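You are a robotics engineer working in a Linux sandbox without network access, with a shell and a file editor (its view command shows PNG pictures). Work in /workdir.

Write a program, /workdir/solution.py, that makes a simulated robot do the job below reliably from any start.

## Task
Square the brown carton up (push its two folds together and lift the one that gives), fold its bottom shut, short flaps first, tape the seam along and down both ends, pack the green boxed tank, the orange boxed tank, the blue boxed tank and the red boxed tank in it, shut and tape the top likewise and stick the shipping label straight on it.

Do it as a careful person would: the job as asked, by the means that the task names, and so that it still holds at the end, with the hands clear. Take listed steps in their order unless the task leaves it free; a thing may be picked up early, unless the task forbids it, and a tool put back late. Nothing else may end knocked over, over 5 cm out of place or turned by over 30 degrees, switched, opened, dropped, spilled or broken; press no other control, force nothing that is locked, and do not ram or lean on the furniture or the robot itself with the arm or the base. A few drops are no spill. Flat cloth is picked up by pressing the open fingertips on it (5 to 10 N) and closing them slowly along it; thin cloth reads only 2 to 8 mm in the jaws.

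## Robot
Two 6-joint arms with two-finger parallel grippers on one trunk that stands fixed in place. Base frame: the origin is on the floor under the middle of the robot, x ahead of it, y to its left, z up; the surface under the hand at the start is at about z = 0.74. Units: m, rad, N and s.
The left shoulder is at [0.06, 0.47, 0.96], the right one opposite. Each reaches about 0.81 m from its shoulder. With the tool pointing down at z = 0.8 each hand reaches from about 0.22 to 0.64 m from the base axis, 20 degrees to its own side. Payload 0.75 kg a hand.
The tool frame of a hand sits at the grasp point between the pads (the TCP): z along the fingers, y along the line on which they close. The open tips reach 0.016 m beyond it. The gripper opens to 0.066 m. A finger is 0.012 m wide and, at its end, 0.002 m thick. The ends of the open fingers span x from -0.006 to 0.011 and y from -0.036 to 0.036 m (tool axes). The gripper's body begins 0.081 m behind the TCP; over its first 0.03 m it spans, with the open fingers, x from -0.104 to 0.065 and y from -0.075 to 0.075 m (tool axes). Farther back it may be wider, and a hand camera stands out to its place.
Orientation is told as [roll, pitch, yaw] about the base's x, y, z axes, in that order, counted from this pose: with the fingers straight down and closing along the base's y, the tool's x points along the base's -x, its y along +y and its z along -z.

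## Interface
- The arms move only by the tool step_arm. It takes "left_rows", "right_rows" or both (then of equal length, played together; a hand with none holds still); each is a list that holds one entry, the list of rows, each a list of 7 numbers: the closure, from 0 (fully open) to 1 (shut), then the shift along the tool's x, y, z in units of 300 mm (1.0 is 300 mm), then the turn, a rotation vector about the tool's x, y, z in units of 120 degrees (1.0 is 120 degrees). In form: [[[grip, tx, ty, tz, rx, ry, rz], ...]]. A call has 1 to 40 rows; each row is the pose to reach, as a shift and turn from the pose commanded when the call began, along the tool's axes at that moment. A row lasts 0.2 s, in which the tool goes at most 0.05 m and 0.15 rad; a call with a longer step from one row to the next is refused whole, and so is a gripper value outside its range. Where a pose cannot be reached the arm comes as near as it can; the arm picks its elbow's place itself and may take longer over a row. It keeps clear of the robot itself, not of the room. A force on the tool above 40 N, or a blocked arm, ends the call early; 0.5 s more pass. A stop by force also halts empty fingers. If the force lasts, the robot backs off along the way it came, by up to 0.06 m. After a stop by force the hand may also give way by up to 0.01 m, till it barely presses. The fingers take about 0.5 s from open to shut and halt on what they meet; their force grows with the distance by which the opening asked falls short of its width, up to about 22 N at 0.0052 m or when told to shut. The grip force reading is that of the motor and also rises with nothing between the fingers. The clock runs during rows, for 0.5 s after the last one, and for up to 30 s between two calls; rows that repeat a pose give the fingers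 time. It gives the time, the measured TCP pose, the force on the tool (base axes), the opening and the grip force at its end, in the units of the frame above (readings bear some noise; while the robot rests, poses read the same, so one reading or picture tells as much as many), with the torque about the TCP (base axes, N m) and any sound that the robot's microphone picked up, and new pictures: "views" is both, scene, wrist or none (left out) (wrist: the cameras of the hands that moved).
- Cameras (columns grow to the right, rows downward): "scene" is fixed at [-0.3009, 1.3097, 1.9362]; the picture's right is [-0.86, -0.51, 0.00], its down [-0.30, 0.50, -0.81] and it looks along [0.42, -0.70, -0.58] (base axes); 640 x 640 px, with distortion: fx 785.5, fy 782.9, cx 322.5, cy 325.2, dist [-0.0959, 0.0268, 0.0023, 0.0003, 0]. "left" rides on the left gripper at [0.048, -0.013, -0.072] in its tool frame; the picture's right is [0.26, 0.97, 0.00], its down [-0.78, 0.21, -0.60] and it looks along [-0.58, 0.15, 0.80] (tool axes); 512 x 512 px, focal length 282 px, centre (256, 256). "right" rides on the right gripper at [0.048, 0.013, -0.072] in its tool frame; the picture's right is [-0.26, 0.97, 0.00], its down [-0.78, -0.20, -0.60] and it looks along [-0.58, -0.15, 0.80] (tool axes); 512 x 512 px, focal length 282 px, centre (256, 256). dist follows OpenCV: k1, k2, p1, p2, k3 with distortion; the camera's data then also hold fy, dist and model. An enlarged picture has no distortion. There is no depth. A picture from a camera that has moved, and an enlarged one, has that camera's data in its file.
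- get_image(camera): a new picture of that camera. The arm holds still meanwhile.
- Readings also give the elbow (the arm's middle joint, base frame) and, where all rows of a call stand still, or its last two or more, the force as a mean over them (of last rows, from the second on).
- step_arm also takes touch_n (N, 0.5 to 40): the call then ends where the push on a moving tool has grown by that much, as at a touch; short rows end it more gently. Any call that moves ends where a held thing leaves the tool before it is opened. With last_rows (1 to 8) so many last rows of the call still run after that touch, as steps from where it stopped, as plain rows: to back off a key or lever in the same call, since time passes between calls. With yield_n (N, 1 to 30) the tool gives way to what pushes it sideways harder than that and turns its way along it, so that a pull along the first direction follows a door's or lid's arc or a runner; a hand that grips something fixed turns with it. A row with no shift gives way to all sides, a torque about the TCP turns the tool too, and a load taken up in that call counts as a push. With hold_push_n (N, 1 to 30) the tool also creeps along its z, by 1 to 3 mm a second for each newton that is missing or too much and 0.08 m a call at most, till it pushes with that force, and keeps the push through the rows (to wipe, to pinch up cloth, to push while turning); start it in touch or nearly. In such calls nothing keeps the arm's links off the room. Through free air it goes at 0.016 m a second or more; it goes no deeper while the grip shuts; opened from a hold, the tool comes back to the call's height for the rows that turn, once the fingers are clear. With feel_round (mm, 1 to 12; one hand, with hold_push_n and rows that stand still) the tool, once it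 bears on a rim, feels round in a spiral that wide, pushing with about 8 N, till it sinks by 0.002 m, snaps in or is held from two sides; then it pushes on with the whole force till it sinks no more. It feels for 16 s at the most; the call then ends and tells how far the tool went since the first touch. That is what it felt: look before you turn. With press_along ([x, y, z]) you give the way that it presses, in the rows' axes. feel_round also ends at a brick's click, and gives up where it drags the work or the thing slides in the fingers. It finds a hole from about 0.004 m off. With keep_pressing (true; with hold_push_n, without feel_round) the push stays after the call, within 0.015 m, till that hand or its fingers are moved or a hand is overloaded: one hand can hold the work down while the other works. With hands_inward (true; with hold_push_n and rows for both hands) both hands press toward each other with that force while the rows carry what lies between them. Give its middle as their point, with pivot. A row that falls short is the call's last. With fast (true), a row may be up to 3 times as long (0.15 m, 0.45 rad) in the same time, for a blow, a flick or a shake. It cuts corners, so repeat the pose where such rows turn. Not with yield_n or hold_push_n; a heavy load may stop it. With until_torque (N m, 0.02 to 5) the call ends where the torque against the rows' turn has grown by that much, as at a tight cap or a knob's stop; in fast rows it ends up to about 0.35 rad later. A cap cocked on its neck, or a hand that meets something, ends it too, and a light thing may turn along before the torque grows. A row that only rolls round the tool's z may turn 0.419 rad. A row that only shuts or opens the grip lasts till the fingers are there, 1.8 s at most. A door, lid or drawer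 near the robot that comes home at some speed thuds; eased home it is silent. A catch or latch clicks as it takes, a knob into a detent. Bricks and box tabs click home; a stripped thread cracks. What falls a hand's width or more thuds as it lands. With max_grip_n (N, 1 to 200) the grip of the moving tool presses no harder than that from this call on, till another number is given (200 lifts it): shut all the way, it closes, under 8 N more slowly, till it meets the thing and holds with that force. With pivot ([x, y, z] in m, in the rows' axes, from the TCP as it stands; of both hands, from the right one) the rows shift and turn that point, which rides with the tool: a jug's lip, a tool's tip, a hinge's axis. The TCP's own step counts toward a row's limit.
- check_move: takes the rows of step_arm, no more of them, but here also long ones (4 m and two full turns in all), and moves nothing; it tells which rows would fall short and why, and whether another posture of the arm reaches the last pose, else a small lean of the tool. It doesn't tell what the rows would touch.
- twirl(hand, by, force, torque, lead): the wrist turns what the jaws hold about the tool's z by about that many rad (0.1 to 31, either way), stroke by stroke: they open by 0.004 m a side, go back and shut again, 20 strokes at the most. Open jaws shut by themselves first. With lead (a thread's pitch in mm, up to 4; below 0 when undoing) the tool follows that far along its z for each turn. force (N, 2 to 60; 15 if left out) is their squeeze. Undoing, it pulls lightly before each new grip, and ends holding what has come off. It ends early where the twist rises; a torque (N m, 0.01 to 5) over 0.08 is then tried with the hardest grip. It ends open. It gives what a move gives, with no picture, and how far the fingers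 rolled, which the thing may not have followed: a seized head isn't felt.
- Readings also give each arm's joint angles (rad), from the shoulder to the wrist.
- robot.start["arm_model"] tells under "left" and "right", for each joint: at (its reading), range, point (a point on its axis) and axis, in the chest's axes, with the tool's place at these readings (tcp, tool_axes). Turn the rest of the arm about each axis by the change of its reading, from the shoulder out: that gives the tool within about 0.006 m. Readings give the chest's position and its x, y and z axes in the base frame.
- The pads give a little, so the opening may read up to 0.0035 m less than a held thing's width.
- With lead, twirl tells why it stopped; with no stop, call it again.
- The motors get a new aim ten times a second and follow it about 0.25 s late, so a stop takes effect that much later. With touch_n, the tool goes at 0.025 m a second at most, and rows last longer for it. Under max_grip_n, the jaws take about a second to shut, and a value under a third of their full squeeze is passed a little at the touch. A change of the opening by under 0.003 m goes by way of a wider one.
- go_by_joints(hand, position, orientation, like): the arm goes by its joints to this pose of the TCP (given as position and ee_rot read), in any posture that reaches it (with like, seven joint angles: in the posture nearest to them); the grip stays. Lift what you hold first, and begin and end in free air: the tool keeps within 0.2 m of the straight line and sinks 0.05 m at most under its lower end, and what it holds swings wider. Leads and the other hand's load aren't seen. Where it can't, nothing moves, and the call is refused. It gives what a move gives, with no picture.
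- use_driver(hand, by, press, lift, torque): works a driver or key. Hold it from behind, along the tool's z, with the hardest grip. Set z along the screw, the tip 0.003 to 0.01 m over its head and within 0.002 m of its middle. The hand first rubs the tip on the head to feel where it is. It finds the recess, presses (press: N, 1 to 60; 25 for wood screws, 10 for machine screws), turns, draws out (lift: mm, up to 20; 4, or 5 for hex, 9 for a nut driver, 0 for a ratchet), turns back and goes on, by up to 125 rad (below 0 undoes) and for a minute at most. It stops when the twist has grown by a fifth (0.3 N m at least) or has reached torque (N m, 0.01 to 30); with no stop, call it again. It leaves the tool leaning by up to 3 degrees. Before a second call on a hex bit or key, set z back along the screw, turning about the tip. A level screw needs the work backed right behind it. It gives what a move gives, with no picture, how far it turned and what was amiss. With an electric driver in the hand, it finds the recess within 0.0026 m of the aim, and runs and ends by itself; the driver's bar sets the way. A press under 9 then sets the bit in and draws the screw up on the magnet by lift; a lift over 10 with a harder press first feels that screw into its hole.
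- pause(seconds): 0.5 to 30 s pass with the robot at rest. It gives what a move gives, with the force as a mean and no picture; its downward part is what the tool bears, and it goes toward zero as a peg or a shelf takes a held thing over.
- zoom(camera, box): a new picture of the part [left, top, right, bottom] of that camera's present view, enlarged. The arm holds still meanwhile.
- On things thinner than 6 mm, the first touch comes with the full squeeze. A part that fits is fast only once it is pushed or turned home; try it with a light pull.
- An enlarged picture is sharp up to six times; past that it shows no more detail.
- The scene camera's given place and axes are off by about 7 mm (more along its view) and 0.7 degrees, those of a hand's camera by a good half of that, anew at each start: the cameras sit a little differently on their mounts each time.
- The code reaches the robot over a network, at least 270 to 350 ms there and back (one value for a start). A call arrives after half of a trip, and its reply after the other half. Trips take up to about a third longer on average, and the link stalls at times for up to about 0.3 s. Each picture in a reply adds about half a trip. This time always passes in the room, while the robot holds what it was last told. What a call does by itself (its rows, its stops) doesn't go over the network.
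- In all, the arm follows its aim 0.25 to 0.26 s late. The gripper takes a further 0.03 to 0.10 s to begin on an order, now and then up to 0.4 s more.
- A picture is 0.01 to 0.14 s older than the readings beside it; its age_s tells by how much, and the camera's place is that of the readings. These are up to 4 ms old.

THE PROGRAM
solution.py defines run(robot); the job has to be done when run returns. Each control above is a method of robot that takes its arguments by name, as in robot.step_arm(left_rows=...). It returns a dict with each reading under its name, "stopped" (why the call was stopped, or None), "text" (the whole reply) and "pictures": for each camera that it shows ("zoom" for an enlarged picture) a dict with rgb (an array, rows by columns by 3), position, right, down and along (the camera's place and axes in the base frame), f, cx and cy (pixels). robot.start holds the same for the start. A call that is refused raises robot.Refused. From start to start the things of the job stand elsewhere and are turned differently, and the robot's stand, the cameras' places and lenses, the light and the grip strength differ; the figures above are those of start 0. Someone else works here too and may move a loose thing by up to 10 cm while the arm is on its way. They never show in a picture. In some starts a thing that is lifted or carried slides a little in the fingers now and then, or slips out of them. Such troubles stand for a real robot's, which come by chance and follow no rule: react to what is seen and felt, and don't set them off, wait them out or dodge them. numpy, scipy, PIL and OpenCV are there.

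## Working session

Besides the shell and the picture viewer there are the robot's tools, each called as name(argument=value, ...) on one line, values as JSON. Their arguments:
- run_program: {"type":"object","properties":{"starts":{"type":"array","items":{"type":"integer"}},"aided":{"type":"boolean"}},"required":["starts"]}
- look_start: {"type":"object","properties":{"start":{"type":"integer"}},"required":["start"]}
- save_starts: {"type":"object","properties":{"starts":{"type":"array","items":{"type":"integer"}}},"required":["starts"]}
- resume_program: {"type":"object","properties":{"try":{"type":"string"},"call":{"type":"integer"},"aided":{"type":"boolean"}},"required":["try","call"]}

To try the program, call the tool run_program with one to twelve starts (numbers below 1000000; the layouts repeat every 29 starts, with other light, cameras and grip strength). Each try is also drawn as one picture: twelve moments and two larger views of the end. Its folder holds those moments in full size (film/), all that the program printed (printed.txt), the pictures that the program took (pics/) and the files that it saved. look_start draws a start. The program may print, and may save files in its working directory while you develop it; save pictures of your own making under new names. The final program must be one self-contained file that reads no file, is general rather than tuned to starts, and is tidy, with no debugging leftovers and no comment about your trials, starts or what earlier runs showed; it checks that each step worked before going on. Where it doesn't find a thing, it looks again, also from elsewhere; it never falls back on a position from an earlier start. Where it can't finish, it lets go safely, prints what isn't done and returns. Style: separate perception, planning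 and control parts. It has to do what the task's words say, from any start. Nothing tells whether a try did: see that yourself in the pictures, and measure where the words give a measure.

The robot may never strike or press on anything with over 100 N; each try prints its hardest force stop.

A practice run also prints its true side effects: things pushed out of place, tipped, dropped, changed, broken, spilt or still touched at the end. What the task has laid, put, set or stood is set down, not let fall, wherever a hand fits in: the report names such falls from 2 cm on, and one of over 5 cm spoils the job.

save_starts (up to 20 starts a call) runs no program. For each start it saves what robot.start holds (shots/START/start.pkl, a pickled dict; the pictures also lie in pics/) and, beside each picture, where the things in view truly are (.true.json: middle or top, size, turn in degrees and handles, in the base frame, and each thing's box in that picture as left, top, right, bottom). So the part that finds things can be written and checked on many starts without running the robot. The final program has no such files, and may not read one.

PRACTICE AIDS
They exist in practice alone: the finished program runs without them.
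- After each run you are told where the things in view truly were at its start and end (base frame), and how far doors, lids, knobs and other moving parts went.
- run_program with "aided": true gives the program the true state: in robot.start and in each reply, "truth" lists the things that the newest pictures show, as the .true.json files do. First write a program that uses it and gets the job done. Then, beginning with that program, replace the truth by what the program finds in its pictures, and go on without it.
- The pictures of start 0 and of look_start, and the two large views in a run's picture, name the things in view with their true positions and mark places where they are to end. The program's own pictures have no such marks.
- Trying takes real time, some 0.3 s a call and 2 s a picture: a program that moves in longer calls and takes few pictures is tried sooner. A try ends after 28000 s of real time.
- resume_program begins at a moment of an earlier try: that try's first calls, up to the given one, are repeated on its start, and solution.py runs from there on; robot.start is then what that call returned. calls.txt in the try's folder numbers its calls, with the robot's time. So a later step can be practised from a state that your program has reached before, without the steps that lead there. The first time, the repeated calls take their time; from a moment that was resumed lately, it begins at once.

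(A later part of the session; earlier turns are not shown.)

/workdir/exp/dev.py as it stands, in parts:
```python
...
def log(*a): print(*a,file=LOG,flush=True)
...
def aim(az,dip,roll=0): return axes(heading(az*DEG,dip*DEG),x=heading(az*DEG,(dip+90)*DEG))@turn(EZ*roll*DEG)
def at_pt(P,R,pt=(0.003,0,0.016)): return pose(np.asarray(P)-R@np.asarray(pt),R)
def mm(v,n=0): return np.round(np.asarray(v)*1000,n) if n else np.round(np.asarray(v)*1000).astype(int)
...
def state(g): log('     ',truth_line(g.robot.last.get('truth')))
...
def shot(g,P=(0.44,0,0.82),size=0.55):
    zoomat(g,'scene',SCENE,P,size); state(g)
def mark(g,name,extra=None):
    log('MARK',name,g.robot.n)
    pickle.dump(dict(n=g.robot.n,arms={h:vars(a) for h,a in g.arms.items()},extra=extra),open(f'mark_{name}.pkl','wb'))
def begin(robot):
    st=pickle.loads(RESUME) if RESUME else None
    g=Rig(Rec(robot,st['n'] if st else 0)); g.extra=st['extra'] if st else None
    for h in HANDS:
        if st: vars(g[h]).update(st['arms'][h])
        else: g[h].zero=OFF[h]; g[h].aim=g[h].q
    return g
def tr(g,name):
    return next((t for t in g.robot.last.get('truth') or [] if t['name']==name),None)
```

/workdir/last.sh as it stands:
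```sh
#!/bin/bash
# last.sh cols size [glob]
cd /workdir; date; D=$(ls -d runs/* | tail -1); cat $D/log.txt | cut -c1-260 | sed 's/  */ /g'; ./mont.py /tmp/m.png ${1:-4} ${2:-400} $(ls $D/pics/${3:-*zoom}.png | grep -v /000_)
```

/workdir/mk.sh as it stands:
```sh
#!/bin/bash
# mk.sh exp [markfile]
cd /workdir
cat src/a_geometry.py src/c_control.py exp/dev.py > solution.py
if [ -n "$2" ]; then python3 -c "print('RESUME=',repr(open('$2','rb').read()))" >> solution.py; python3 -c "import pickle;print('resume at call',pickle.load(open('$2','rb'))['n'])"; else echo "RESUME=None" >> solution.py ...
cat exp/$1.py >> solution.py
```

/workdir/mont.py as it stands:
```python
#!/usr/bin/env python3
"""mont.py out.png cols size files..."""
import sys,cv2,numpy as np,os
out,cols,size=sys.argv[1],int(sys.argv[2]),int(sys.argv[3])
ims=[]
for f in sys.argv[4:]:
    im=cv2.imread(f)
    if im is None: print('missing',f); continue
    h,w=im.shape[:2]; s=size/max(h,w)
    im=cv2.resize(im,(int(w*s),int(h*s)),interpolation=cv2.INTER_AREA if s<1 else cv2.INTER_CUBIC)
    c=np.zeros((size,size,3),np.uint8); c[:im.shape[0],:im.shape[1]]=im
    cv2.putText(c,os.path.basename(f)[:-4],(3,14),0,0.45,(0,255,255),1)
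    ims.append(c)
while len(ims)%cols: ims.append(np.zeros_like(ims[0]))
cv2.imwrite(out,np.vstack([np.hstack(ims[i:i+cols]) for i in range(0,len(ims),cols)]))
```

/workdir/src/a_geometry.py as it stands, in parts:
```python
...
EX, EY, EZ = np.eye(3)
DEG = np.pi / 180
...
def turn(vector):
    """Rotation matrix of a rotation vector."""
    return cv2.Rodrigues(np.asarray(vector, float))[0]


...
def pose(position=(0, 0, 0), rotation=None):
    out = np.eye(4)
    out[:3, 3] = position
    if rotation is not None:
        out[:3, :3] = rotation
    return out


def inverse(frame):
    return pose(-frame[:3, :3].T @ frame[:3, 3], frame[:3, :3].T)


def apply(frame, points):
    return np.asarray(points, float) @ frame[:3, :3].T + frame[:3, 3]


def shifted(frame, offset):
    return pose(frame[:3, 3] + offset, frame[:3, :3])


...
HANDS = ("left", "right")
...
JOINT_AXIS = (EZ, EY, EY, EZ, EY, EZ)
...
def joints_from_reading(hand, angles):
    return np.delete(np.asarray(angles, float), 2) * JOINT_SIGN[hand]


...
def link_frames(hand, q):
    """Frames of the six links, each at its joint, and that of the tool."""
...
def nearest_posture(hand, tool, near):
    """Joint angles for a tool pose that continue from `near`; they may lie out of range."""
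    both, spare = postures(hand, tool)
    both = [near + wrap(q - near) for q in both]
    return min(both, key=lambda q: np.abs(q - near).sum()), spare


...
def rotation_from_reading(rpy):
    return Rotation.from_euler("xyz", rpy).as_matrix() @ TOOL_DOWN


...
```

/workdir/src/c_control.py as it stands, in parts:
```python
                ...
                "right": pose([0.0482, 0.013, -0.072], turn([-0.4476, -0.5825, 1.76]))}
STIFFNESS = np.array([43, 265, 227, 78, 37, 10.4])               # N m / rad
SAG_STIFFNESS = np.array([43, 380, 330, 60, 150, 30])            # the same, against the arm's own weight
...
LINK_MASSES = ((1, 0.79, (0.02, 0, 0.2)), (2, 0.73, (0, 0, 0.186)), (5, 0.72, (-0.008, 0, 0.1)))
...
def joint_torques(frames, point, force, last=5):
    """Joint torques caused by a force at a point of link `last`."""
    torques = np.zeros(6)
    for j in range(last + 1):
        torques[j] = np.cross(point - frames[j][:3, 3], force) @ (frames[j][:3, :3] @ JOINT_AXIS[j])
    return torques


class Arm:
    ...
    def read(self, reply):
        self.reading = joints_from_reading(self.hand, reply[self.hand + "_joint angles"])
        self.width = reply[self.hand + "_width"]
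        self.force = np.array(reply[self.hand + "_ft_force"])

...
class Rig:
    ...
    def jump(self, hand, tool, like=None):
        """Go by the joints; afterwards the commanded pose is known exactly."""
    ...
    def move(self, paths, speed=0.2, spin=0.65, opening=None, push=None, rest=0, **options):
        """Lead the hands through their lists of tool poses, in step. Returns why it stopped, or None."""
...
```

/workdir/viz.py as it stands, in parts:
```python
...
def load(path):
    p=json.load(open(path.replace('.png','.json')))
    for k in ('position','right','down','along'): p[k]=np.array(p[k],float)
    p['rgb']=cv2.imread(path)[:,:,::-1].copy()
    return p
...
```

```bash
cd /workdir && cat exp/fitdyn.py; cat > exp/recs.py <<'EOF'
import pickle,numpy as np
exec(open('/workdir/src/a_geometry.py').read()); exec(open('/workdir/src/c_control.py').read())
np.set_printoptions(precision=4,suppress=True,linewidth=200)
def recs(run):
    f=open(f'/workdir/runs/{run}/rec.pkl','rb'); out=[]
    while True:
        try:
            x=pickle.load(f); out+=x if isinstance(x,list) else [x]
        except EOFError: return out
def with_commands(run):
    cmd={h:None for h in HANDS}
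    for r in recs(run):
        a=r.get('args',{}); moved=[]
        if r.get('call')=='go_by_joints':
            cmd[a['hand']]=pose(a['position'],rotation_from_reading(a['orientation'])); moved=[a['hand']]
        elif r.get('call')=='step_arm':
            for h in HANDS:
                if h+'_rows' in a:
                    row=np.array(a[h+'_rows'][0][-1]); moved.append(h)
                    if cmd[h] is not None: cmd[h]=cmd[h]@pose(row[1:4]*.3,turn(row[4:]*120*DEG))
                    if r.get('stopped') or 'hold_push_n' in a: cmd[h]=None
            if 'back' in r['text']: cmd={h:None for h in HANDS}
        yield r,dict(cmd),moved
EOF
python3 - <<'EOF'
import sys; sys.path.insert(0,'/workdir/exp')
from recs import *
R=recs('012_start0'); print(R[10]['text'][:1500]); print([k for k in R[10]])
R=recs('013_start0'); print(R[4]['text'][:700])
EOF
```

```text
import sys,pickle,glob
exec(open('/workdir/src/a_geometry.py').read())
np.set_printoptions(precision=4,suppress=True,linewidth=200)
def jac(h,q):
    F=link_frames(h,q); ax=np.array([F[j][:3,:3]@JOINT_AXIS[j] for j in range(6)]); P=np.array([F[j][:3,3] for j in range(6)])
    return np.vstack([np.cross(ax,F[-1][:3,3]-P).T,ax.T]),F,ax
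for run in sys.argv[1:]:
 for h in HANDS:
  rows=[]; last=None
  for r in pickle.load(open(run+'/rec.pkl','rb')):
    if r['tag'] not in('move','joints'): continue
    if last is not None and np.allclose(last,r['cmd'][h]): continue
    prev=last; last=r['cmd'][h]
    if prev is None or r['tag']!='move': continue
    q=joints_from_reading(h,r[h+'_joint angles']); J,F,ax=jac(h,q)
    qc=nearest_posture(h,last,q)[0]; dq=q-qc
    v=qc-nearest_posture(h,blend(prev,last,0.9),q)[0]
    feats=[(1,unit(LINK[1])),(2,EZ),(4,EZ),(5,EX)]
    G=np.array([[np.cross(F[l][:3,:3]@e,-EZ)@ax[j] if j<=l else 0 for l,e in feats] for j in range(6)])
    rows.append((dq,np.sign(v),G,v))
  dq,sg,G,v=[np.array([r[i] for r in rows]) for i in range(4)]
  for j in range(6):
    A=np.c_[sg[:,j],G[:,j]]; x=np.linalg.lstsq(A,dq[:,j],rcond=1e-6)[0]
    print(h,j,'fr',x[0].round(4),'sag',x[1:],'res',(dq[:,j]-A@x).std().round(4),'sd',dq[:,j].std().round(4), np.round(1000*(dq[:,j]-A@x)).astype(int)[:40] if j<3 else '')
time: 18.2
left_position: [0.4146, 0.164, 0.7657]
left_ee_rot: [0.295, 0.033, 3.119]
left_ft_force: [2.9, 10.8, 3.8]
left_wrist_torque: [0.45, 0.02, 0.09]
left_width: 0.0659
left_grasp_force: 0.5
left_joint angles: [0.616, 0.607, 0.0, 1.766, 0.4, 0.611, -2.864]
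left_elbow: [0.2391, 0.3431, 1.1722]
right_position: [0.4155, -0.1853, 0.7727]
right_ee_rot: [-0.283, 0.049, -3.08]
right_ft_force: [2.0, -12.3, 3.0]
right_wrist_torque: [-0.4, 0.03, -0.03]
right_width: 0.0659
right_grasp_force: 0.2
right_joint angles: [0.579, 0.564, 0.0, 1.817, 0.393, 0.613, -2.937]
right_elbow: [0.2359, -0.355, 1.1819]
left joints allow a turn about the tool's z of: [0.175, -5.934]
right joints allow a turn about the tool's z of: [5.934, 0.0]
chest position: [-0.0001, 0.0, 0.9599]
chest axes: [[1.0, 0.0, 0.0001], [0.0, 1.0, 0.0], [-0.0001, 0.0, 1.0]]
['stopped', 'text', 'time', 'left_position', 'left_ee_rot', 'left_ft_force', 'left_wrist_torque', 'left_width', 'left_grasp_force', 'left_joint angles', 'left_elbow', 'right_position', 'right_ee_rot', 'right_ft_force', 'right_wrist_torque', 'right_width', 'right_grasp_force', 'right_joint angles', 'right_elbow', "left joints allow a turn about the tool's z of", "right joints allow a turn about the tool's z of", 'chest position', 'chest axes', 'truth', 'n', 'call', 'args', 'wall', 'pics']
time: 10.7
left_position: [0.4368, 0.2124, 0.7549]
left_ee_rot: [-0.016, 0.337, 1.548]
left_ft_force: [-1.0, 0.2, 0.1]
left_wrist_torque: [-0.03, -0.06, 0.06]
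left_width: 0.0659
left_grasp_force: 0.0
left_joint angles: [0.471, 0.623, 0.0, 1.799, 0.525, 0.62, 1.606]
left_elbow: [0.2591, 0.368, 1.1689]
right_position: [0.4226, -0.1939, 0.7653]
right_ee_rot: [-0.304, 0.04, -3.091]
right_ft_force: [1.0, 1.2, 0.9]
right_wrist_torque: [-0.02, -0.03, -0.02]
right_width: 0.0658
right_grasp_force: 0.1
right_joint angles: [0.543, 0.586, 0.0, 1.815, 0.445, 0.606, -3.007]
right_elbow: [0.2439, -0.3589, 1.177]
right joints allow a turn about the tool's z of: [5.934, 0.0]
chest position: [0.0, 0.0, 0.9599
```

```bash
cd /workdir && cat > exp/fitk.py <<'EOF'
import sys; sys.path.insert(0,'/workdir/exp')
from recs import *
D=[]
for run in sys.argv[1:]:
    for r,cmd,moved in with_commands(run):
        if run.startswith('012') and r['n']>=11: break
        for h in moved:
            if cmd[h] is None: continue
            q=joints_from_reading(h,r[h+'_joint angles']); F=link_frames(h,q)
            qc=nearest_posture(h,cmd[h],q)[0]
            ax=np.array([F[j][:3,:3]@JOINT_AXIS[j] for j in range(6)])
            tau=-joint_torques(F,F[-1][:3,3],np.array(r[h+'_ft_force']))-ax@np.array(r[h+'_wrist_torque'])
            own=sum(joint_torques(F,apply(F[l],c),-9.81*m*EZ,l) for l,m,c in LINK_MASSES)
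            D.append((qc-q,tau,own))
dq,tau,own=[np.array([d[i] for d in D]) for i in range(3)]
print(len(D))
for j in range(6):
    A=np.c_[tau[:,j],own[:,j]]; w=np.ones(len(A),bool)
    for it in range(4):
        x=np.linalg.lstsq(A[w],dq[w,j],rcond=1e-6)[0]; e=dq[:,j]-A@x; w=np.abs(e)<3*e[w].std()+1e-4
    print(j,'K',1/x[0],'sagK',-1/x[1] if x[1] else None,'res',e[w].std().round(4),w.sum(),'sd',dq[:,j].std().round(4),'tau max',np.abs(tau[:,j]).max().round(2))
EOF
python3 - <<'EOF'
import sys; sys.path.insert(0,'/workdir/exp')
from recs import *
for run in ['006_start0','009_start0','010_start0','011_start0']:
    R=recs(run); print(run,len(R),[k for k in R[3] if not k.startswith(('left','right'))])
EOF
python3 exp/fitk.py 012_start0 013_start0
```

```text
006_start0 102 ['stopped', 'text', '2.60 times; it has an f, cx and cy of its own', 'truth', 'cmd', 'tag', 'pics', 'wall']
009_start0 18 ['stopped', 'text', 'time', 'chest position', 'chest axes', 'truth', 'cmd', 'tag', 'pics', 'wall']
010_start0 26 ['stopped', 'text', 'time', 'chest position', 'chest axes', 'truth', 'cmd', 'tag', 'pics', 'wall']
011_start0 33 ['stopped', 'text', 'time', 'chest position', 'chest axes', 'truth', 'cmd', 'tag', 'pics', 'wall']
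22
0 K 69.7816844614505 sagK None res 0.0053 22 sd 0.0469 tau max 9.66
1 K 182.2612058759597 sagK 522.3925495066941 res 0.009 22 sd 0.0096 tau max 1.33
2 K 202.43899941958324 sagK 256.63612335103716 res 0.0035 22 sd 0.0112 tau max 5.91
3 K 73.93985928373255 sagK 69.65235228406895 res 0.0048 22 sd 0.0154 tau max 2.9
4 K 440.87100074986927 sagK 16.046695353241443 res 0.0055 22 sd 0.006 tau max 1.82
5 K 86.43960581037344 sagK 5.829583034696186 res 0.0064 22 sd 0.007 tau max 0.23
```

```bash
cd /workdir && python3 - <<'EOF'
import re
s=open('exp/recs.py').read()
s=s.replace("        a=r.get('args',{}); moved=[]\n","        a=r.get('args',{}); moved=[]\n        if 'cmd' in r and 'tag' in r:\n            if r.get('stopped'): return\n            if r['tag'] in('move','joints'): r['n']=0; yield r,r['cmd'],list(HANDS)\n            continue\n")
open('exp/recs.py','w').write(s)
EOF
python3 exp/fitk.py 006_start0 011_start0;  python3 exp/fitk.py 006_start0 011_start0 012_start0 013_start0
```

```text
162
0 K 306.1117457200306 sagK None res 0.003 162 sd 0.0031 tau max 1.22
1 K 173.17212882267975 sagK 397.76654582446287 res 0.009 162 sd 0.0099 tau max 2.0
2 K 216.07080379181943 sagK 413.437296101752 res 0.0033 157 sd 0.0071 tau max 2.83
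3 K -152.36068038937697 sagK 46.507709747211706 res 0.0043 157 sd 0.006 tau max 0.43
4 K -2303.6374313830506 sagK 79.83438690112114 res 0.0031 162 sd 0.0033 tau max 2.49
5 K 12.661458432912436 sagK -14.50767480198598 res 0.0047 157 sd 0.0065 tau max 0.1
184
0 K 72.08247161334388 sagK None res 0.0041 182 sd 0.0165 tau max 9.66
1 K 164.35767164400383 sagK 414.8440580358844 res 0.0091 184 sd 0.0099 tau max 2.0
2 K 198.40164082496614 sagK 386.7699413203327 res 0.0038 183 sd 0.0079 tau max 5.91
3 K 90.21694380331122 sagK 43.38870414315785 res 0.0051 180 sd 0.0078 tau max 2.9
4 K -2447.270839282799 sagK 79.69047608846843 res 0.0032 182 sd 0.0037 tau max 2.49
5 K 13.592664514437505 sagK 27.921023168112473 res 0.0056 181 sd 0.0066 tau max 0.23
```

```bash
cd /workdir && sed -i 's/STIFFNESS = np.array(\[43, 265, 227, 78, 37, 10.4\])  /STIFFNESS = np.array([62, 240, 210, 78, 37, 12.0])  /' src/c_control.py && grep -n "^STIFF" src/c_control.py && cat > exp/sq5.py <<'EOF'
def run(robot):
    g=begin(robot)
    CF={'L1':(aim(-90,68,180),[0.008,0,0.016],0.7437,0),'L2':(aim(-90,72,90),None,0.7406,-0.02),
        'R1':(aim(90,76,-90),None,0.7405,-0.02),'R2':(aim(90,74,0),[-0.002,0,0.016],0.7427,-0.005)}
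    sg={'left':-1,'right':1}; prev={}
    for lv,rv,fs in (('L2','R1',(12,26)),('L2','R2',(12,26)),('L1','R2',(12,26)),('L1','R1',(12,26))):
        c=tr(g,'brown carton'); M=pose([*c['centre'][:2],0],turn(EZ*(c['yaw']+90)*DEG)); u=M[:3,1]
        V={'left':lv,'right':rv}; R={h:CF[V[h]][0] for h in HANDS}
        pt={h:np.array(CF[V[h]][1] or [0.003,0.033*np.sign(-R[h][2,1]),0.016]) for h in HANDS}
        P={'left':np.array([CF[lv][3],0.125,CF[lv][2]]),'right':np.array([CF[rv][3],-0.285,CF[rv][2]])}
        def T(h,d=0,z=0): return M@at_pt(P[h]+[0,sg[h]*d,z],R[h],pt[h])
        def pts(tag=''):
            c=tr(g,'brown carton'); log(g.robot.n,tag,*[f"{mm(apply(g[h].tool,pt[h]),1)} F{g[h].force.round()}" for h in HANDS],mm(c['centre']),c['yaw'],c['tilt'],'th',tr(g,'brown carton left wall')['now'])
        log('==',lv,rv)
        for h in HANDS:
            if prev.get(h)!=V[h]: g.jump(h,T(h,-0.012,0.06))
        prev=V
        g.move({h:T(h,-0.012,0.006) for h in HANDS})
        g.move({h:T(h,-0.012,-0.004) for h in HANDS},speed=0.02); pts('table')
        g.move({h:T(h,0.003,-0.004) for h in HANDS},speed=0.02); pts('in')
        for f in fs:
            g.move({h:T(h,0.003,-0.004) for h in HANDS},push={h:u*sg[h]*f for h in HANDS}); pts(f'push {f}')
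            g.move({'right':T('right',0.003,0.016)},speed=0.02); pts('lift')
            g.move({'right':T('right',0.003,-0.004)},speed=0.03)
        g.move({h:T(h,-0.005,-0.002) for h in HANDS},push={h:np.zeros(3) for h in HANDS}); pts('off')
        g.move({h:[T(h,-0.012,0),T(h,-0.012,0.06)] for h in HANDS})
EOF
./mk.sh sq5 && python3 dry.py
```

```text
9:STIFFNESS = np.array([62, 240, 210, 78, 37, 12.0])               # N m / rad
dry ok 75.70000000000002
```

run_program(starts=[0], aided=true)

```text
start 0: the program ran to its end; ended at 83 s after 49 calls; force stops 1, the hardest at 40 N; side effects: none; picture: runs/014_start0/film.png
truly, at the start (base frame, m): brown carton middle [0.44, 0.07, 0.742], turned -90.0 degrees; boxed tank middle [0.35, 0.275, 0.761], turned 3.0 degrees; brown carton inside top [0.395, 0.07, 0.823], turned -90.0 degrees; boxed tank middle [0.32, 0.394, 0.761], turned 75.0 degrees; boxed tank middle [0.482, 0.33, 0.761], turned 173.0 degrees; boxed tank middle [0.459, 0.461, 0.761], turned 29.0 degrees; shipping label middle [0.555, -0.45, 0.815], turned -90.0 degrees; brown carton back bottom flap middle [0.349, -0.09, 0.751], turned to 0.0 degrees (shut 90.0, open 0.0); brown carton front bottom flap middle [0.349, 0.07, 0.742], turned to 0.0 degrees (shut 90.0, open 0.0); brown carton left bottom flap middle [0.353, 0.115, 0.748], turned to 0.0 degrees (shut 90.0, open 0.0); brown carton back wall middle [0.44, -0.09, 0.751], turned to 178.0 degrees (shut 90.0, open 0.0); brown carton left wall middle [0.44, 0.115, 0.748], turned to 2.0 degrees (shut 90.0, open 0.0); brown carton back top flap middle [0.531, -0.09, 0.751], turned to 0.0 degrees (shut 90.0, open 0.0); brown carton front top flap middle [0.531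, 0.07, 0.742], turned to 0.0 degrees (shut 90.0, open 0.0); brown carton left top flap middle [0.527, 0.115, 0.748], turned to 0.0 degrees (shut 90.0, open 0.0); spray mask middle [0.375, 0.62, 0.754], turned -89.0 degrees
truly, at the end (base frame, m): brown carton middle [0.474, 0.189, 0.742], turned -90.0 degrees; boxed tank middle [0.357, 0.338, 0.761], turned 0.0 degrees; brown carton inside top [0.43, 0.189, 0.823], turned -90.0 degrees; boxed tank middle [0.319, 0.424, 0.761], turned 82.0 degrees; boxed tank middle [0.481, 0.34, 0.761], turned 180.0 degrees; boxed tank middle [0.459, 0.461, 0.761], turned 29.0 degrees; shipping label middle [0.555, -0.45, 0.815], turned -90.0 degrees; brown carton left wall middle [0.474, 0.234, 0.748], turned to 2.0 degrees (shut 90.0, open 0.0); brown carton left bottom flap middle [0.387, 0.234, 0.749], turned to -0.2 degrees (shut 90.0, open 0.0); brown carton left top flap middle [0.562, 0.233, 0.749], turned to -0.5 degrees (shut 90.0, open 0.0); brown carton front bottom flap middle [0.383, 0.189, 0.742], turned to 0.5 degrees (shut 90.0, open 0.0); brown carton front top flap middle [0.565, 0.188, 0.742], turned to 0.1 degrees (shut 90.0, open 0.0); red tape gun middle [0.457, -0.327, 0.769], turned 1.0 degrees; brown carton right bottom flap middle [0.386, -0.016, 0.745], turned to 0.5 degrees (shut 90.0, open 0.0); brown carton right wall middle [0.473, -0.016, 0.745], turned to 2.0 degrees (shut 90.0, open 0.0); brown carton back bottom flap middle [0.382, 0.029, 0.751], turned to -0.1 degrees (shut 90.0, open 0.0)
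truly, parts that move: brown carton back bottom flap turns from 90 (shut) to 0 (open) degrees: 0 at the start, -0.1 to 0 on the way, -0.1 at the end; brown carton front bottom flap turns from 90 (shut) to 0 (open) degrees: 0 at the start, 0 to 0.8 on the way, 0.5 at the end; brown carton left bottom flap turns from 90 (shut) to 0 (open) degrees: 0 at the start, -0.4 to 0 on the way, -0.2 at the end; brown carton back wall turns from 90 (shut) to 0 (open) degrees: 178 at the start, 166.3 to 178 on the way, 178 at the end; brown carton left wall turns from 90 (shut) to 0 (open) degrees: 2 at the start, 2 to 13.7 on the way, 2 at the end; brown carton back top flap turns from 90 (shut) to 0 (open) degrees: 0 at the start, 0 to 0 on the way, 0 at the end; brown carton front top flap turns from 90 (shut) to 0 (open) degrees: 0 at the start, -0.1 to 0.7 on the way, 0.1 at the end; brown carton left top flap turns from 90 (shut) to 0 (open) degrees: 0 at the start, -0.7 to 0 on the way, -0.5 at the end
```

```bash
cd /workdir && cat $(ls -d runs/* | tail -1)/log.txt | sed 's/  */ /g'
```

```text
== L2 R1
4 table [420.1 208. 741.5] F[-4. 4. 15.] [ 417.9 -229. 740.2] F[-6. -3. 15.] [440 70 742] -90.0 0 th 2.0
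5 in [422.6 204.9 740.4] F[-13. 16. 20.] [ 420. -226.9 740.6] F[-17. -18. 23.] [440 70 742] -90.0 0 th 2.0
6 push 12 [423.1 194.1 740.9] F[-4. 20. 15.] [ 423.6 -219. 740.5] F[ -8. -23. 15.] [440 66 742] -90.0 0 th 2.0
7 lift [422.9 193.5 740.9] F[-6. 20. 15.] [ 423.4 -218.7 751.5] F[ -1. -17. -4.] [440 66 745] -90.0 1 th 2.0
 STOP 9 stopped in row 1 (right hand): the arm was blocked (hand on something outside); the commanded pose is now the 
9 push 26 [423.1 194.5 741.6] F[-3. 4. 3.] [ 426.8 -219.1 740.9] F[-1. -1. 3.] [441 66 742] -89.0 0 th 2.0
10 lift [437.6 219.6 740.9] F[ 0. 13. 8.] [ 422.4 -192.1 762.4] F[ -1. -24. -4.] [450 91 748] -92.0 3 th 2.0
12 off [425.2 198.7 741.9] F[ 5. -3. -3.] [ 425.4 -216.6 744.2] F[ 5. 3. -4.] [443 70 742] -90.0 0 th 2.0
== L2 R2
16 table [428.5 202.2 745.5] F[-1. 1. 2.] [ 436.4 -224.4 743. ] F[-5. -2. 9.] [443 70 742] -90.0 0 th 2.0
17 in [431.1 194.3 743.4] F[-6. 8. 4.] [ 442. -221.6 742.8] F[-14. -12. 17.] [445 66 742] -90.0 0 th 2.0
18 push 12 [434.3 193.4 743.7] F[-2. 19. 3.] [ 441.9 -220.8 743. ] F[ -9. -26. 18.] [446 66 742] -90.0 0 th 2.0
19 lift [434.4 193.9 743.6] F[-3. 20. 4.] [ 442.7 -220.4 754.7] F[ 2. -16. -3.] [447 66 742] -90.0 0 th 5.9
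 STOP 21 stopped in row 1 (right hand): the arm was blocked (hand on something outside); the commanded pose is now the 
21 push 26 [434.2 195. 743.8] F[-3. 2. 0.] [ 445.6 -221. 743.6] F[ 0. -0. 0.] [447 66 742] -90.0 0 th 2.0
 STOP 22 stopped in row 6 (right hand): the arm was blocked (hand on something outside); the commanded pose is now the 
22 lift [447.1 219.6 743.7] F[-2. 2. 2.] [ 444.6 -196.7 768. ] F[-0. -1. 1.] [456 91 750] -92.0 4 th 2.1
24 off [441.2 222. 744.5] F[ 6. -3. -2.] [ 440.3 -216.7 746.2] F[ 4. 2. -3.] [449 93 742] -93.0 0 th 2.0
== L1 R2
28 table [452.6 229.8 744.9] F[-11. 5. 14.] [ 436.6 -199.7 745. ] F[-4. -2. 1.] [449 93 742] -92.0 0 th 2.0
29 in [458.6 227.6 744.4] F[-12. 10. 15.] [ 440.3 -189.5 744.4] F[-5. -4. 0.] [449 98 743] -92.0 0 th 2.0
30 push 12 [462.2 225.9 744.4] F[-6. 24. 12.] [ 440.8 -189.7 743.8] F[ -4. -21. 4.] [451 97 743] -92.0 1 th 2.0
31 lift [462.6 224.6 744.1] F[-5. 21. 10.] [ 442.6 -188.9 763. ] F[ 2. -14. -3.] [453 96 743] -92.0 1 th 8.7
 STOP 33 stopped in row 1 (left hand): the arm was blocked (hand on something outside); the commanded pose is now the m
33 push 26 [462.1 225.8 744.4] F[-4. 2. 2.] [ 443.4 -191.1 745.3] F[ 2. -1. -1.] [452 96 742] -92.0 0 th 2.6
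34 lift [470.5 246. 744.4] F[-2. 13. 8.] [ 438.5 -166.4 773.2] F[ 4. -18. -2.] [456 116 742] -94.0 0 th 13.7
36 off [459.1 221.8 747.4] F[ 5. -0. -4.] [ 440.1 -195. 748.2] F[ 4. 2. -4.] [449 92 744] -92.0 1 th 3.7
== L1 R1
40 table [462.4 225.1 748.3] F[-4. 2. 2.] [ 411.2 -206.8 740.5] F[-4. -4. 14.] [448 91 742] -93.0 0 th 2.0
41 in [462.9 211. 748.7] F[-5. 4. 2.] [ 414.8 -202. 740.4] F[-11. -15. 18.] [449 85 742] -93.0 0 th 2.0
42 push 12 [460.5 207.2 748.8] F[ 1. 15. 5.] [ 417.6 -199.6 740.7] F[-11. -26. 18.] [448 84 742] -92.0 0 th 2.0
43 lift [461.4 207.5 749.8] F[ 1. 16. 5.] [ 419.7 -198.2 751.6] F[ 1. -18. -5.] [449 85 745] -92.0 1 th 2.0
 STOP 45 stopped in row 1 (right hand): the force on the tool passed its limit at 40 N (the readings are from after the
45 push 26 [457.2 196.4 755.6] F[-1. 0. 5.] [ 426.5 -196.7 742.7] F[ 3. -1. -1.] [471 170 742] -91.0 0 th 2.0
46 lift [458.8 198.9 755.6] F[-2. -2. 5.] [ 387.3 -119.3 775.2] F[ 2. 2. -3.] [473 172 742] -91.0 0 th 2.0
48 off [460.8 208.5 754.7] F[ 2. -8. 11.] [ 414.8 -193. 745.9] F[ 4. 3. -4.] [475 181 742] -90.0 0 th 2.0
```

```bash
cd /workdir && cat > exp/sq6.py <<'EOF'
def run(robot):
    g=begin(robot)
    c=tr(g,'brown carton'); M=pose([*c['centre'][:2],0],turn(EZ*(c['yaw']+90)*DEG)); u=M[:3,1]
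    R={'left':aim(-90,72,180),'right':aim(90,73,0)}; pt={'left':[0.008,0,0.016],'right':[-0.002,0,0.016]}
    X=-0.003
    def T(h,y,z): return M@at_pt([X,y,z],R[h],pt[h])
    def pts(tag=''):
        c=tr(g,'brown carton'); log(g.robot.n,tag,*[f"{mm(apply(g[h].tool,pt[h]),1)} F{g[h].force.round()}" for h in HANDS]); state(g)
    g.jump('left',T('left',0.133,0.80)); g.jump('right',T('right',-0.295,0.80))
    g.move({'left':T('left',0.133,0.75),'right':T('right',-0.295,0.752)})
    g.move({'left':T('left',0.133,0.740),'right':T('right',-0.295,0.7445)},speed=0.02); pts('down')
    yl=apply(inverse(M)@g['left'].tool,pt['left'])[1]
    g.move({'right':T('right',yl-0.408,0.746)},speed=0.03); pts('in')
    g.move({h:g[h].goal for h in HANDS},push={'left':-u*18,'right':u*20}); pts('push')
    yl=apply(inverse(M)@g['left'].tool,pt['left'])[1]; yb=yl-0.25
    last=2
    for th,f in ((10,20),(18,8),(30,3),(45,1),(60,0),(75,0),(90,0)):
        path=[T('right',yb-0.16*np.cos(a*DEG)-0.003*np.sin(a*DEG),0.743+0.16*np.sin(a*DEG)-0.003-0.012*(a/90)**2) for a in np.linspace(last,th,4)[1:]]; last=th
        g.move({'right':path,'left':[g['left'].goal]*3},speed=0.04,push={'right':f*u,'left':-0.9*f*u}); pts(th)
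        if th in(45,90): shot(g); mark(g,f'th{th}',dict(yb=yb))
    g.robot.pause(seconds=2); pts('held')
    g.move({'right':shifted(g['right'].goal,[0,-0.03,-0.003])},speed=0.02); pts('back 30')
    g.move({'right':shifted(g['right'].goal,[0,-0.04,-0.013])},speed=0.02); pts('back 70')
    g.move({'right':shifted(g['right'].goal,[0,-0.05,-0.04])},speed=0.03); pts('back 120')
    g.robot.pause(seconds=3); shot(g)
EOF
./mk.sh sq6 && python3 dry.py
```

```text
dry ok 32.6
```

run_program(starts=[0], aided=true)

```text
start 0: the program ran to its end; ended at 41 s after 21 calls; force stops 0; side effects: order carton left is still touched; order carton right is still touched; picture: runs/015_start0/film.png
truly, at the start (base frame, m): brown carton middle [0.44, 0.07, 0.742], turned -90.0 degrees; boxed tank middle [0.35, 0.275, 0.761], turned 3.0 degrees; brown carton inside top [0.395, 0.07, 0.823], turned -90.0 degrees; boxed tank middle [0.32, 0.394, 0.761], turned 75.0 degrees; boxed tank middle [0.482, 0.33, 0.761], turned 173.0 degrees; boxed tank middle [0.459, 0.461, 0.761], turned 29.0 degrees; shipping label middle [0.555, -0.45, 0.815], turned -90.0 degrees; brown carton back bottom flap middle [0.349, -0.09, 0.751], turned to 0.0 degrees (shut 90.0, open 0.0); brown carton front bottom flap middle [0.349, 0.07, 0.742], turned to 0.0 degrees (shut 90.0, open 0.0); brown carton left bottom flap middle [0.353, 0.115, 0.748], turned to 0.0 degrees (shut 90.0, open 0.0); brown carton back wall middle [0.44, -0.09, 0.751], turned to 178.0 degrees (shut 90.0, open 0.0); brown carton left wall middle [0.44, 0.115, 0.748], turned to 2.0 degrees (shut 90.0, open 0.0); brown carton back top flap middle [0.531, -0.09, 0.751], turned to 0.0 degrees (shut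 90.0, open 0.0); brown carton front top flap middle [0.531, 0.07, 0.742], turned to 0.0 degrees (shut 90.0, open 0.0); brown carton left top flap middle [0.527, 0.115, 0.748], turned to 0.0 degrees (shut 90.0, open 0.0); spray mask middle [0.375, 0.62, 0.754], turned -89.0 degrees
truly, at the end (base frame, m): brown carton middle [0.447, 0.074, 0.742], turned -91.0 degrees; boxed tank middle [0.351, 0.278, 0.761], turned 5.0 degrees; brown carton inside top [0.402, 0.074, 0.823], turned -91.0 degrees; boxed tank middle [0.32, 0.394, 0.761], turned 75.0 degrees; boxed tank middle [0.482, 0.33, 0.761], turned 173.0 degrees; boxed tank middle [0.459, 0.461, 0.761], turned 29.0 degrees; shipping label middle [0.555, -0.45, 0.815], turned -90.0 degrees; brown carton right wall middle [0.445, -0.108, 0.8], turned to 46.4 degrees (shut 90.0, open 0.0); brown carton left wall middle [0.448, 0.145, 0.803], turned to 46.4 degrees (shut 90.0, open 0.0); brown carton right bottom flap middle [0.358, -0.107, 0.8], turned to 0.2 degrees (shut 90.0, open 0.0); brown carton left bottom flap middle [0.36, 0.146, 0.803], turned to 0.0 degrees (shut 90.0, open 0.0); brown carton right top flap middle [0.533, -0.109, 0.8], turned to -0.0 degrees (shut 90.0, open 0.0); brown carton left top flap middle [0.535, 0.144, 0.803], turned to 0.0 degrees (shut 90.0, open 0.0); brown carton back wall middle [0.446, -0.037, 0.861], turned to 133.6 degrees (shut 90.0, open 0.0); brown carton back bottom flap middle [0.355, -0.036, 0.861], turned to 0.0 degrees (shut 90.0, open 0.0); brown carton back top flap middle [0.537, -0.037, 0.861], turned to 0.0 degrees (shut 90.0, open 0.0)
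truly, parts that move: brown carton back bottom flap turns from 90 (shut) to 0 (open) degrees: 0 at the start, 0 to 0 on the way, 0 at the end; brown carton front bottom flap turns from 90 (shut) to 0 (open) degrees: 0 at the start, 0 to 0.4 on the way, 0.4 at the end; brown carton left bottom flap turns from 90 (shut) to 0 (open) degrees: 0 at the start, 0 to 0 on the way, 0 at the end; brown carton back wall turns from 90 (shut) to 0 (open) degrees: 178 at the start, 79.7 to 178 on the way, 133.6 at the end; brown carton left wall turns from 90 (shut) to 0 (open) degrees: 2 at the start, 2 to 100.3 on the way, 46.4 at the end; brown carton back top flap turns from 90 (shut) to 0 (open) degrees: 0 at the start, 0 to 0 on the way, 0 at the end; brown carton front top flap turns from 90 (shut) to 0 (open) degrees: 0 at the start, 0 to 0.2 on the way, 0.2 at the end; brown carton left top flap turns from 90 (shut) to 0 (open) degrees: 0 at the start, 0 to 0 on the way, 0 at the end
```

```bash
cd /workdir && ./last.sh 3 420
```

```text
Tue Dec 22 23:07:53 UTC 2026
4 down [436. 205.5 743.7] F[-9. 7. 14.] [ 436.2 -221.4 748.4] F[-3. 1. 8.]
 [440 70 742] y-90.0 t0|Bb 0.0|Bt 0.0|backw 178.0|Fb 0.0|Ft 0.0|Lb 0.0|Lt 0.0|leftw 2.0|red tape gun [ 458 -319 770] y1.0 t3|shipping label [ 555 -450 815] y-90.0 t0
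5 in [435.6 205.6 743.7] F[-9. 7. 14.] [ 439.3 -211.4 743.8] F[-5. -6. 0.]
 [441 76 742] y-91.0 t0|Bb 0.0|Bt 0.0|backw 178.0|Fb 0.0|Ft 0.0|Lb 0.0|Lt 0.0|leftw 2.0|red tape gun [ 458 -320 769] y1.0 t0|shipping label [ 555 -450 815] y-90.0 t0
 STOP 6 stopped in row 2 (right hand): the arm was blocked (hand on something outside); the commanded pose is now the 
6 push [437.4 205.1 743.9] F[-2. 3. 5.] [ 440.9 -211.5 743.8] F[-0. 0. 1.]
 [443 76 742] y-91.0 t0|Bb 0.0|Bt 0.0|backw 178.0|Fb 0.2|Ft 0.1|Lb 0.0|Lt 0.0|leftw 2.0|red tape gun [ 458 -320 769] y1.0 t0|shipping label [ 555 -450 815] y-90.0 t0
 STOP 7 stopped in row 5 (right hand): the arm was blocked (hand on something outside); the commanded pose is now the 
7 10 [439.2 207.1 743.4] F[-1. 2. 0.] [ 447.1 -209.5 763. ] F[ 1. -0. 1.]
 [446 77 745] y-90.0 t1|Bb 0.0|Bt 0.0|backw 174.7|Fb 0.4|Ft 0.1|Lb 0.0|Lt 0.0|leftw 5.3|red tape gun [ 458 -320 769] y1.0 t0|shipping label [ 555 -450 815] y-90.0 t0
8 18 [439. 207.8 743.3] F[-4. 11. -1.] [ 443.4 -201.7 791.3] F[ 0. -11. -2.]
 [445 78 745] y-91.0 t1|Bb 0.0|Bt 0.0|backw 163.7|Fb 0.4|Ft 0.1|Lb 0.0|Lt 0.0|leftw 16.3|red tape gun [ 458 -320 769] y1.0 t0|shipping label [ 555 -450 815] y-90.0 t0
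9 30 [440. 207.5 743.5] F[0. 5. 1.] [ 442.9 -187.6 822.2] F[-1. -6. -3.]
 [446 77 742] y-91.0 t0|Bb 0.0|Bt 0.0|backw 148.1|Fb 0.4|Ft 0.1|Lb 0.0|Lt 0.0|leftw 31.9|red tape gun [ 458 -320 769] y1.0 t0|shipping label [ 555 -450 815] y-90.0 t0
10 45 [441.2 208.6 744.6] F[-1. 4. -1.] [ 444.2 -164.2 853.6] F[ 0. -4. -3.]
 [447 78 743] y-91.0 t0|Bb 0.0|Bt 0.0|backw 134.9|Fb 0.4|Ft 0.1|Lb 0.0|Lt 0.0|leftw 45.1|red tape gun [ 458 -320 769] y1.0 t0|shipping label [ 555 -450 815] y-90.0 t0
 [447 78 743] y-91.0 t0|Bb 0.0|Bt 0.0|backw 134.9|Fb 0.4|Ft 0.1|Lb 0.0|Lt 0.0|leftw 45.1|Rb 0.2|shipping label [ 555 -450 815] y-90.0 t0
MARK th45 11
12 60 [441.3 209.7 744.2] F[-2. 3. -1.] [ 444.8 -131.8 878.3] F[-6. -6. 1.]
 [446 78 743] y-91.0 t0|Bb 0.0|Bt 0.0|backw 119.9|Fb 0.4|Ft 0.1|Lb 0.0|Lt 0.0|leftw 60.1|Rb 0.2|shipping label [ 555 -450 815] y-90.0 t0
13 75 [442.1 209.5 744.6] F[-2. 3. -1.] [445.3 -93.9 893.4] F[-3. -7. 1.]
 [447 77 743] y-91.0 t0|Bb 0.0|Bt 0.0|backw 104.4|Fb 0.4|Ft 0.1|Lb 0.0|Lt 0.0|leftw 75.6|Rb 0.2|shipping label [ 555 -450 815] y-90.0 t0
14 90 [448.4 218.7 744.6] F[-1. 7. -1.] [455.6 -63.8 892.4] F[ -5. -13. -0.]
 [452 56 742] y-92.0 t0|Bb 0.0|Bt 0.0|backw 85.5|Fb 0.4|Ft 0.2|Lb 0.0|Lt 0.0|leftw 94.5|Rb 0.2|shipping label [ 555 -450 815] y-90.0 t0
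 [452 49 742] y-92.0 t0|Bb 0.0|Bt 0.0|backw 82.1|Fb 0.4|Lb 0.0|Lt 0.0|leftw 97.9|Rb 0.2|rightw 97.9|shipping label [ 555 -450 815] y-90.0 t0
MARK th90 15
16 held [448.4 218.7 744.6] F[-1. 7. -1.] [455.6 -63.8 892.4] F[ -5. -13. -0.]
 [452 45 743] y-92.0 t1|Bb 0.0|Bt 0.0|backw 79.7|Fb 0.4|Lb 0.0|Lt 0.0|leftw 100.3|Rb 0.2|rightw 100.3|shipping label [ 555 -450 815] y-90.0 t0
17 back 30 [442.7 210.2 744.6] F[-1. 2. -2.] [441.1 -80.8 888.2] F[ 7. 4. -1.]
 [449 61 742] y-91.0 t0|Bb 0.0|Bt 0.0|backw 93.9|Fb 0.4|Lb 0.0|Lt 0.0|leftw 86.1|Rb 0.2|rightw 86.1|shipping label [ 555 -450 815] y-90.0 t0
18 back 70 [441.1 206.3 745.1] F[-0. 0. -1.] [ 438.3 -116.3 875.5] F[ 6. 4. -1.]
 [447 74 742] y-91.0 t0|Bb 0.0|Bt 0.0|backw 111.6|Fb 0.4|Lb 0.0|Lt 0.0|leftw 68.4|Rb 0.2|rightw 68.4|shipping label [ 555 -450 815] y-90.0 t0
19 back 120 [441.1 206.3 745.1] F[-0. 1. -0.] [ 439.2 -166.2 836.2] F[ 6. 4. -1.]
 [447 74 742] y-90.0 t0|Bb 0.0|Bt 0.0|backw 133.7|Fb 0.4|Lb 0.0|Lt 0.0|leftw 46.3|Rb 0.2|rightw 46.3|shipping label [ 555 -450 815] y-90.0 t0
 [447 74 742] y-91.0 t0|Bb 0.0|Bt 0.0|backw 133.6|Fb 0.4|Ft 0.2|Lb 0.0|Lt 0.0|leftw 46.4|Rb 0.2|shipping label [ 555 -450 815] y-90.0 t0
```

View /tmp/m.png

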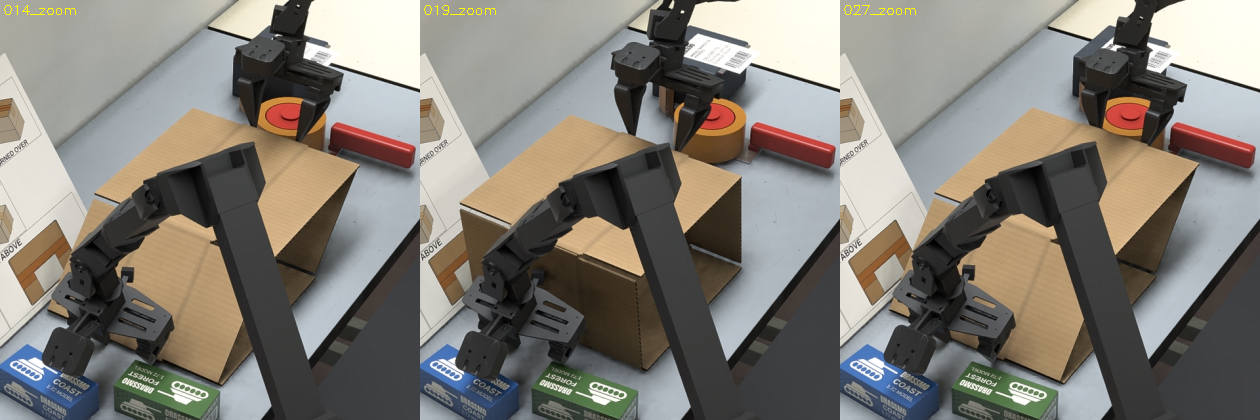

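```bash
cd /workdir && cat > exp/sq7.py <<'EOF'
def run(robot):
    g=begin(robot)
    R=aim(90,65,0); pt=[-0.002,0,0.016]
    def st(tag):
        c=tr(g,'brown carton'); log(g.robot.n,g.robot.time,tag,mm(apply(g['right'].tool,pt)),g['right'].force.round(),mm(c['centre']),c['yaw'],c['tilt'],'th',tr(g,'brown carton left wall')['now'])
    def T(a,r=0.145):
        return M@at_pt([0,-0.125-r*np.cos(a*DEG)-0.003*np.sin(a*DEG),0.743+r*np.sin(a*DEG)-0.003*np.cos(a*DEG)],R,pt)
    g.move({'left':[shifted(g['left'].goal,[0,0.02,0.02]),shifted(g['left'].goal,[0,0.2,0.2])]},push={'left':[0,0,0]})
    last=45
    for th in (90,110,125,140):
        c=tr(g,'brown carton'); M=pose([*c['centre'][:2],0],turn(EZ*(c['yaw']+90)*DEG))
        if th>90:
            g.move({'right':[shifted(T(last-8),[0,0,0.06]),T(last-8)]})
        g.move({'right':[T(a) for a in np.linspace(last,th,8)[1:]]},speed=0.08,push={'right':[0,0,0]}); st(f'at {th}')
        if th==90: mark(g,'sq')
        g.move({'right':[T(a) for a in np.linspace(th,th-30,4)[1:]]},speed=0.04); st('back 30')
        now=tr(g,'brown carton left wall')['now']
        if now<th-26:
            g.move({'right':[T(a) for a in np.linspace(th-30,th-60,4)[1:]]},speed=0.04); st('back 60')
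        g.robot.pause(seconds=3); st('3 s')
        last=tr(g,'brown carton left wall')['now']
        if last<th-55: last+=8
    g.robot.pause(seconds=10); st('10 s')
EOF
sed -i 's/g.move({.right.:\[shifted(T(last-8),\[0,0,0.06\]),T(last-8)\]})/g.move({"right":T(last-8)})/' exp/sq7.py
./mk.sh sq7 runs/015_start0/mark_th45.pkl && python3 dry.py
```

```text
resume at call 11
dry ok 46.0
```

resume_program(try="015_start0", call=11, aided=true)

```text
start 0: the program crashed; ended at 30 s after 4 calls; force stops 0; side effects: none; picture: runs/016_start0/film.png
truly, at the start (base frame, m): brown carton middle [0.44, 0.07, 0.742], turned -90.0 degrees; boxed tank middle [0.35, 0.275, 0.761], turned 3.0 degrees; brown carton inside top [0.395, 0.07, 0.823], turned -90.0 degrees; boxed tank middle [0.32, 0.394, 0.761], turned 75.0 degrees; boxed tank middle [0.482, 0.33, 0.761], turned 173.0 degrees; boxed tank middle [0.459, 0.461, 0.761], turned 29.0 degrees; shipping label middle [0.555, -0.45, 0.815], turned -90.0 degrees; brown carton back bottom flap middle [0.349, -0.09, 0.751], turned to 0.0 degrees (shut 90.0, open 0.0); brown carton front bottom flap middle [0.349, 0.07, 0.742], turned to 0.0 degrees (shut 90.0, open 0.0); brown carton left bottom flap middle [0.353, 0.115, 0.748], turned to 0.0 degrees (shut 90.0, open 0.0); brown carton back wall middle [0.44, -0.09, 0.751], turned to 178.0 degrees (shut 90.0, open 0.0); brown carton left wall middle [0.44, 0.115, 0.748], turned to 2.0 degrees (shut 90.0, open 0.0); brown carton back top flap middle [0.531, -0.09, 0.751], turned to 0.0 degrees (shut 90.0, open 0.0); brown carton front top flap middle [0.531, 0.07, 0.742], turned to 0.0 degrees (shut 90.0, open 0.0); brown carton left top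 flap middle [0.527, 0.115, 0.748], turned to 0.0 degrees (shut 90.0, open 0.0); spray mask middle [0.375, 0.62, 0.754], turned -89.0 degrees
truly, at the end (base frame, m): brown carton middle [0.449, 0.112, 0.742], turned -93.0 degrees; boxed tank middle [0.35, 0.275, 0.761], turned 3.0 degrees; brown carton inside top [0.404, 0.114, 0.823], turned -93.0 degrees; boxed tank middle [0.32, 0.394, 0.761], turned 75.0 degrees; boxed tank middle [0.482, 0.33, 0.761], turned 173.0 degrees; boxed tank middle [0.459, 0.461, 0.761], turned 29.0 degrees; shipping label middle [0.555, -0.45, 0.815], turned -90.0 degrees; brown carton right wall middle [0.44, -0.093, 0.752], turned to 7.2 degrees (shut 90.0, open 0.0); brown carton back wall middle [0.442, -0.047, 0.766], turned to 172.8 degrees (shut 90.0, open 0.0); brown carton right bottom flap middle [0.353, -0.089, 0.752], turned to 0.1 degrees (shut 90.0, open 0.0); brown carton right top flap middle [0.527, -0.096, 0.752], turned to -0.1 degrees (shut 90.0, open 0.0); brown carton back bottom flap middle [0.351, -0.043, 0.766], turned to 0.0 degrees (shut 90.0, open 0.0); brown carton back top flap middle [0.533, -0.051, 0.766], turned to 0.0 degrees (shut 90.0, open 0.0); red tape gun middle [0.458, -0.32, 0.769], turned 1.0 degrees; brown carton front bottom flap middle [0.358, 0.116, 0.742], turned to 0.6 degrees (shut 90.0, open 0.0); brown carton front top flap middle [0.54, 0.108, 0.742], turned to 0.5 degrees (shut 90.0, open 0.0)
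truly, parts that move: brown carton back bottom flap turns from 90 (shut) to 0 (open) degrees: 0 at the start, 0 to 0 on the way, 0 at the end; brown carton front bottom flap turns from 90 (shut) to 0 (open) degrees: 0 at the start, 0 to 0.6 on the way, 0.6 at the end; brown carton left bottom flap turns from 90 (shut) to 0 (open) degrees: 0 at the start, -0.1 to 0 on the way, -0.1 at the end; brown carton back wall turns from 90 (shut) to 0 (open) degrees: 178 at the start, 134.9 to 178 on the way, 172.8 at the end; brown carton left wall turns from 90 (shut) to 0 (open) degrees: 2 at the start, 2 to 45.1 on the way, 7.2 at the end; brown carton back top flap turns from 90 (shut) to 0 (open) degrees: 0 at the start, 0 to 0 on the way, 0 at the end; brown carton front top flap turns from 90 (shut) to 0 (open) degrees: 0 at the start, 0 to 0.5 on the way, 0.5 at the end; brown carton left top flap turns from 90 (shut) to 0 (open) degrees: 0 at the start, 0 to 0 on the way, 0 at the end
Traceback (most recent call last):
  File "solution.py", line 413, in run
    g.move({'right':[T(a) for a in np.linspace(th-30,th-60,4)[1:]]},speed=0.04); st('back 60')
                                                                                 ~~^^^^^^^^^^^
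  File "solution.py", line 399, in st
    c=tr(g,'brown carton'); log(g.robot.n,g.robot.time,tag,mm(apply(g['right'].tool,pt)),g['right'].force.round(),mm(c['centre']),c['yaw'],c['tilt'],'th',tr(g,'brown carton left wall')['now'])
                                                                                                                                                          ~~~~~~~~~~~~~~~~~~~~~~~~~~~~~~^^^^^^^
TypeError: 'NoneType' object is not subscriptable
```

```bash
cd /workdir && cat $(ls -d runs/* | tail -1)/log.txt | sed 's/  */ /g'
```

```text
13 24.0 at 90 [442 -12 895] [-6. -5. 0.] [449 112 742] -93.0 0 th 7.2
MARK sq 13
14 26.8 back 30 [438 -85 870] [ 6. 5. -2.] [449 112 742] -93.0 0 th 7.2
```

```bash
cd /workdir && cat >> exp/dev.py <<'EOF'
def wall_angle(g):
    for n in('left','right','back'):
        t=tr(g,f'brown carton {n} wall')
        if t: return round(180-t['now'],1) if n=='back' else t['now']
EOF
cat > exp/sq7.py <<'EOF'
def run(robot):
    g=begin(robot)
    R=aim(90,73,0); pt=[-0.002,0,0.016]; C=[tr(g,'brown carton')]
    def st(tag):
        c=C[0]=tr(g,'brown carton') or C[0]; log(g.robot.n,g.robot.time,tag,mm(apply(g['right'].tool,pt)),g['right'].force.round(),mm(c['centre']),c['yaw'],c['tilt'],'th',wall_angle(g))
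    def T(a,r=0.15):
        c=C[0]; M=pose([*c['centre'][:2],0],turn(EZ*(c['yaw']+90)*DEG))
        return M@at_pt([0,-0.125-r*np.cos(a*DEG)-0.003*np.sin(a*DEG),0.743+r*np.sin(a*DEG)-0.003*np.cos(a*DEG)],R,pt)
    g.move({'right':[T(a,0.157) for a in (55,65,76)]},speed=0.08,push={'right':[0,0,0]}); st('76')
    g.move({'left':[shifted(g['left'].goal,[0,0.02,0.02]),shifted(g['left'].goal,[0,0.2,0.2])]},push={'left':[0,0,0]}); st('left away'); mark(g,'th76')
    last=76
    for th in (90,110,125,140):
        if th>90: g.move({"right":T(last-8)})
        g.move({'right':[T(a) for a in np.linspace(last,th,8)[1:]]},speed=0.08); st(f'at {th}'); mark(g,f'th{th}')
        for back in (15,30,45):
            g.move({'right':[T(a) for a in np.linspace(th-back+15,th-back,3)[1:]]},speed=0.04); st(f'back {back}')
            if wall_angle(g)>th-back+4 or th-back<=70: break
        g.robot.pause(seconds=3); st('3 s')
        last=wall_angle(g)+8
    g.robot.pause(seconds=10); st('10 s')
EOF
./mk.sh sq7 runs/015_start0/mark_th45.pkl && python3 dry.py
```

```text
resume at call 11
dry ok 45.59999999999999
```

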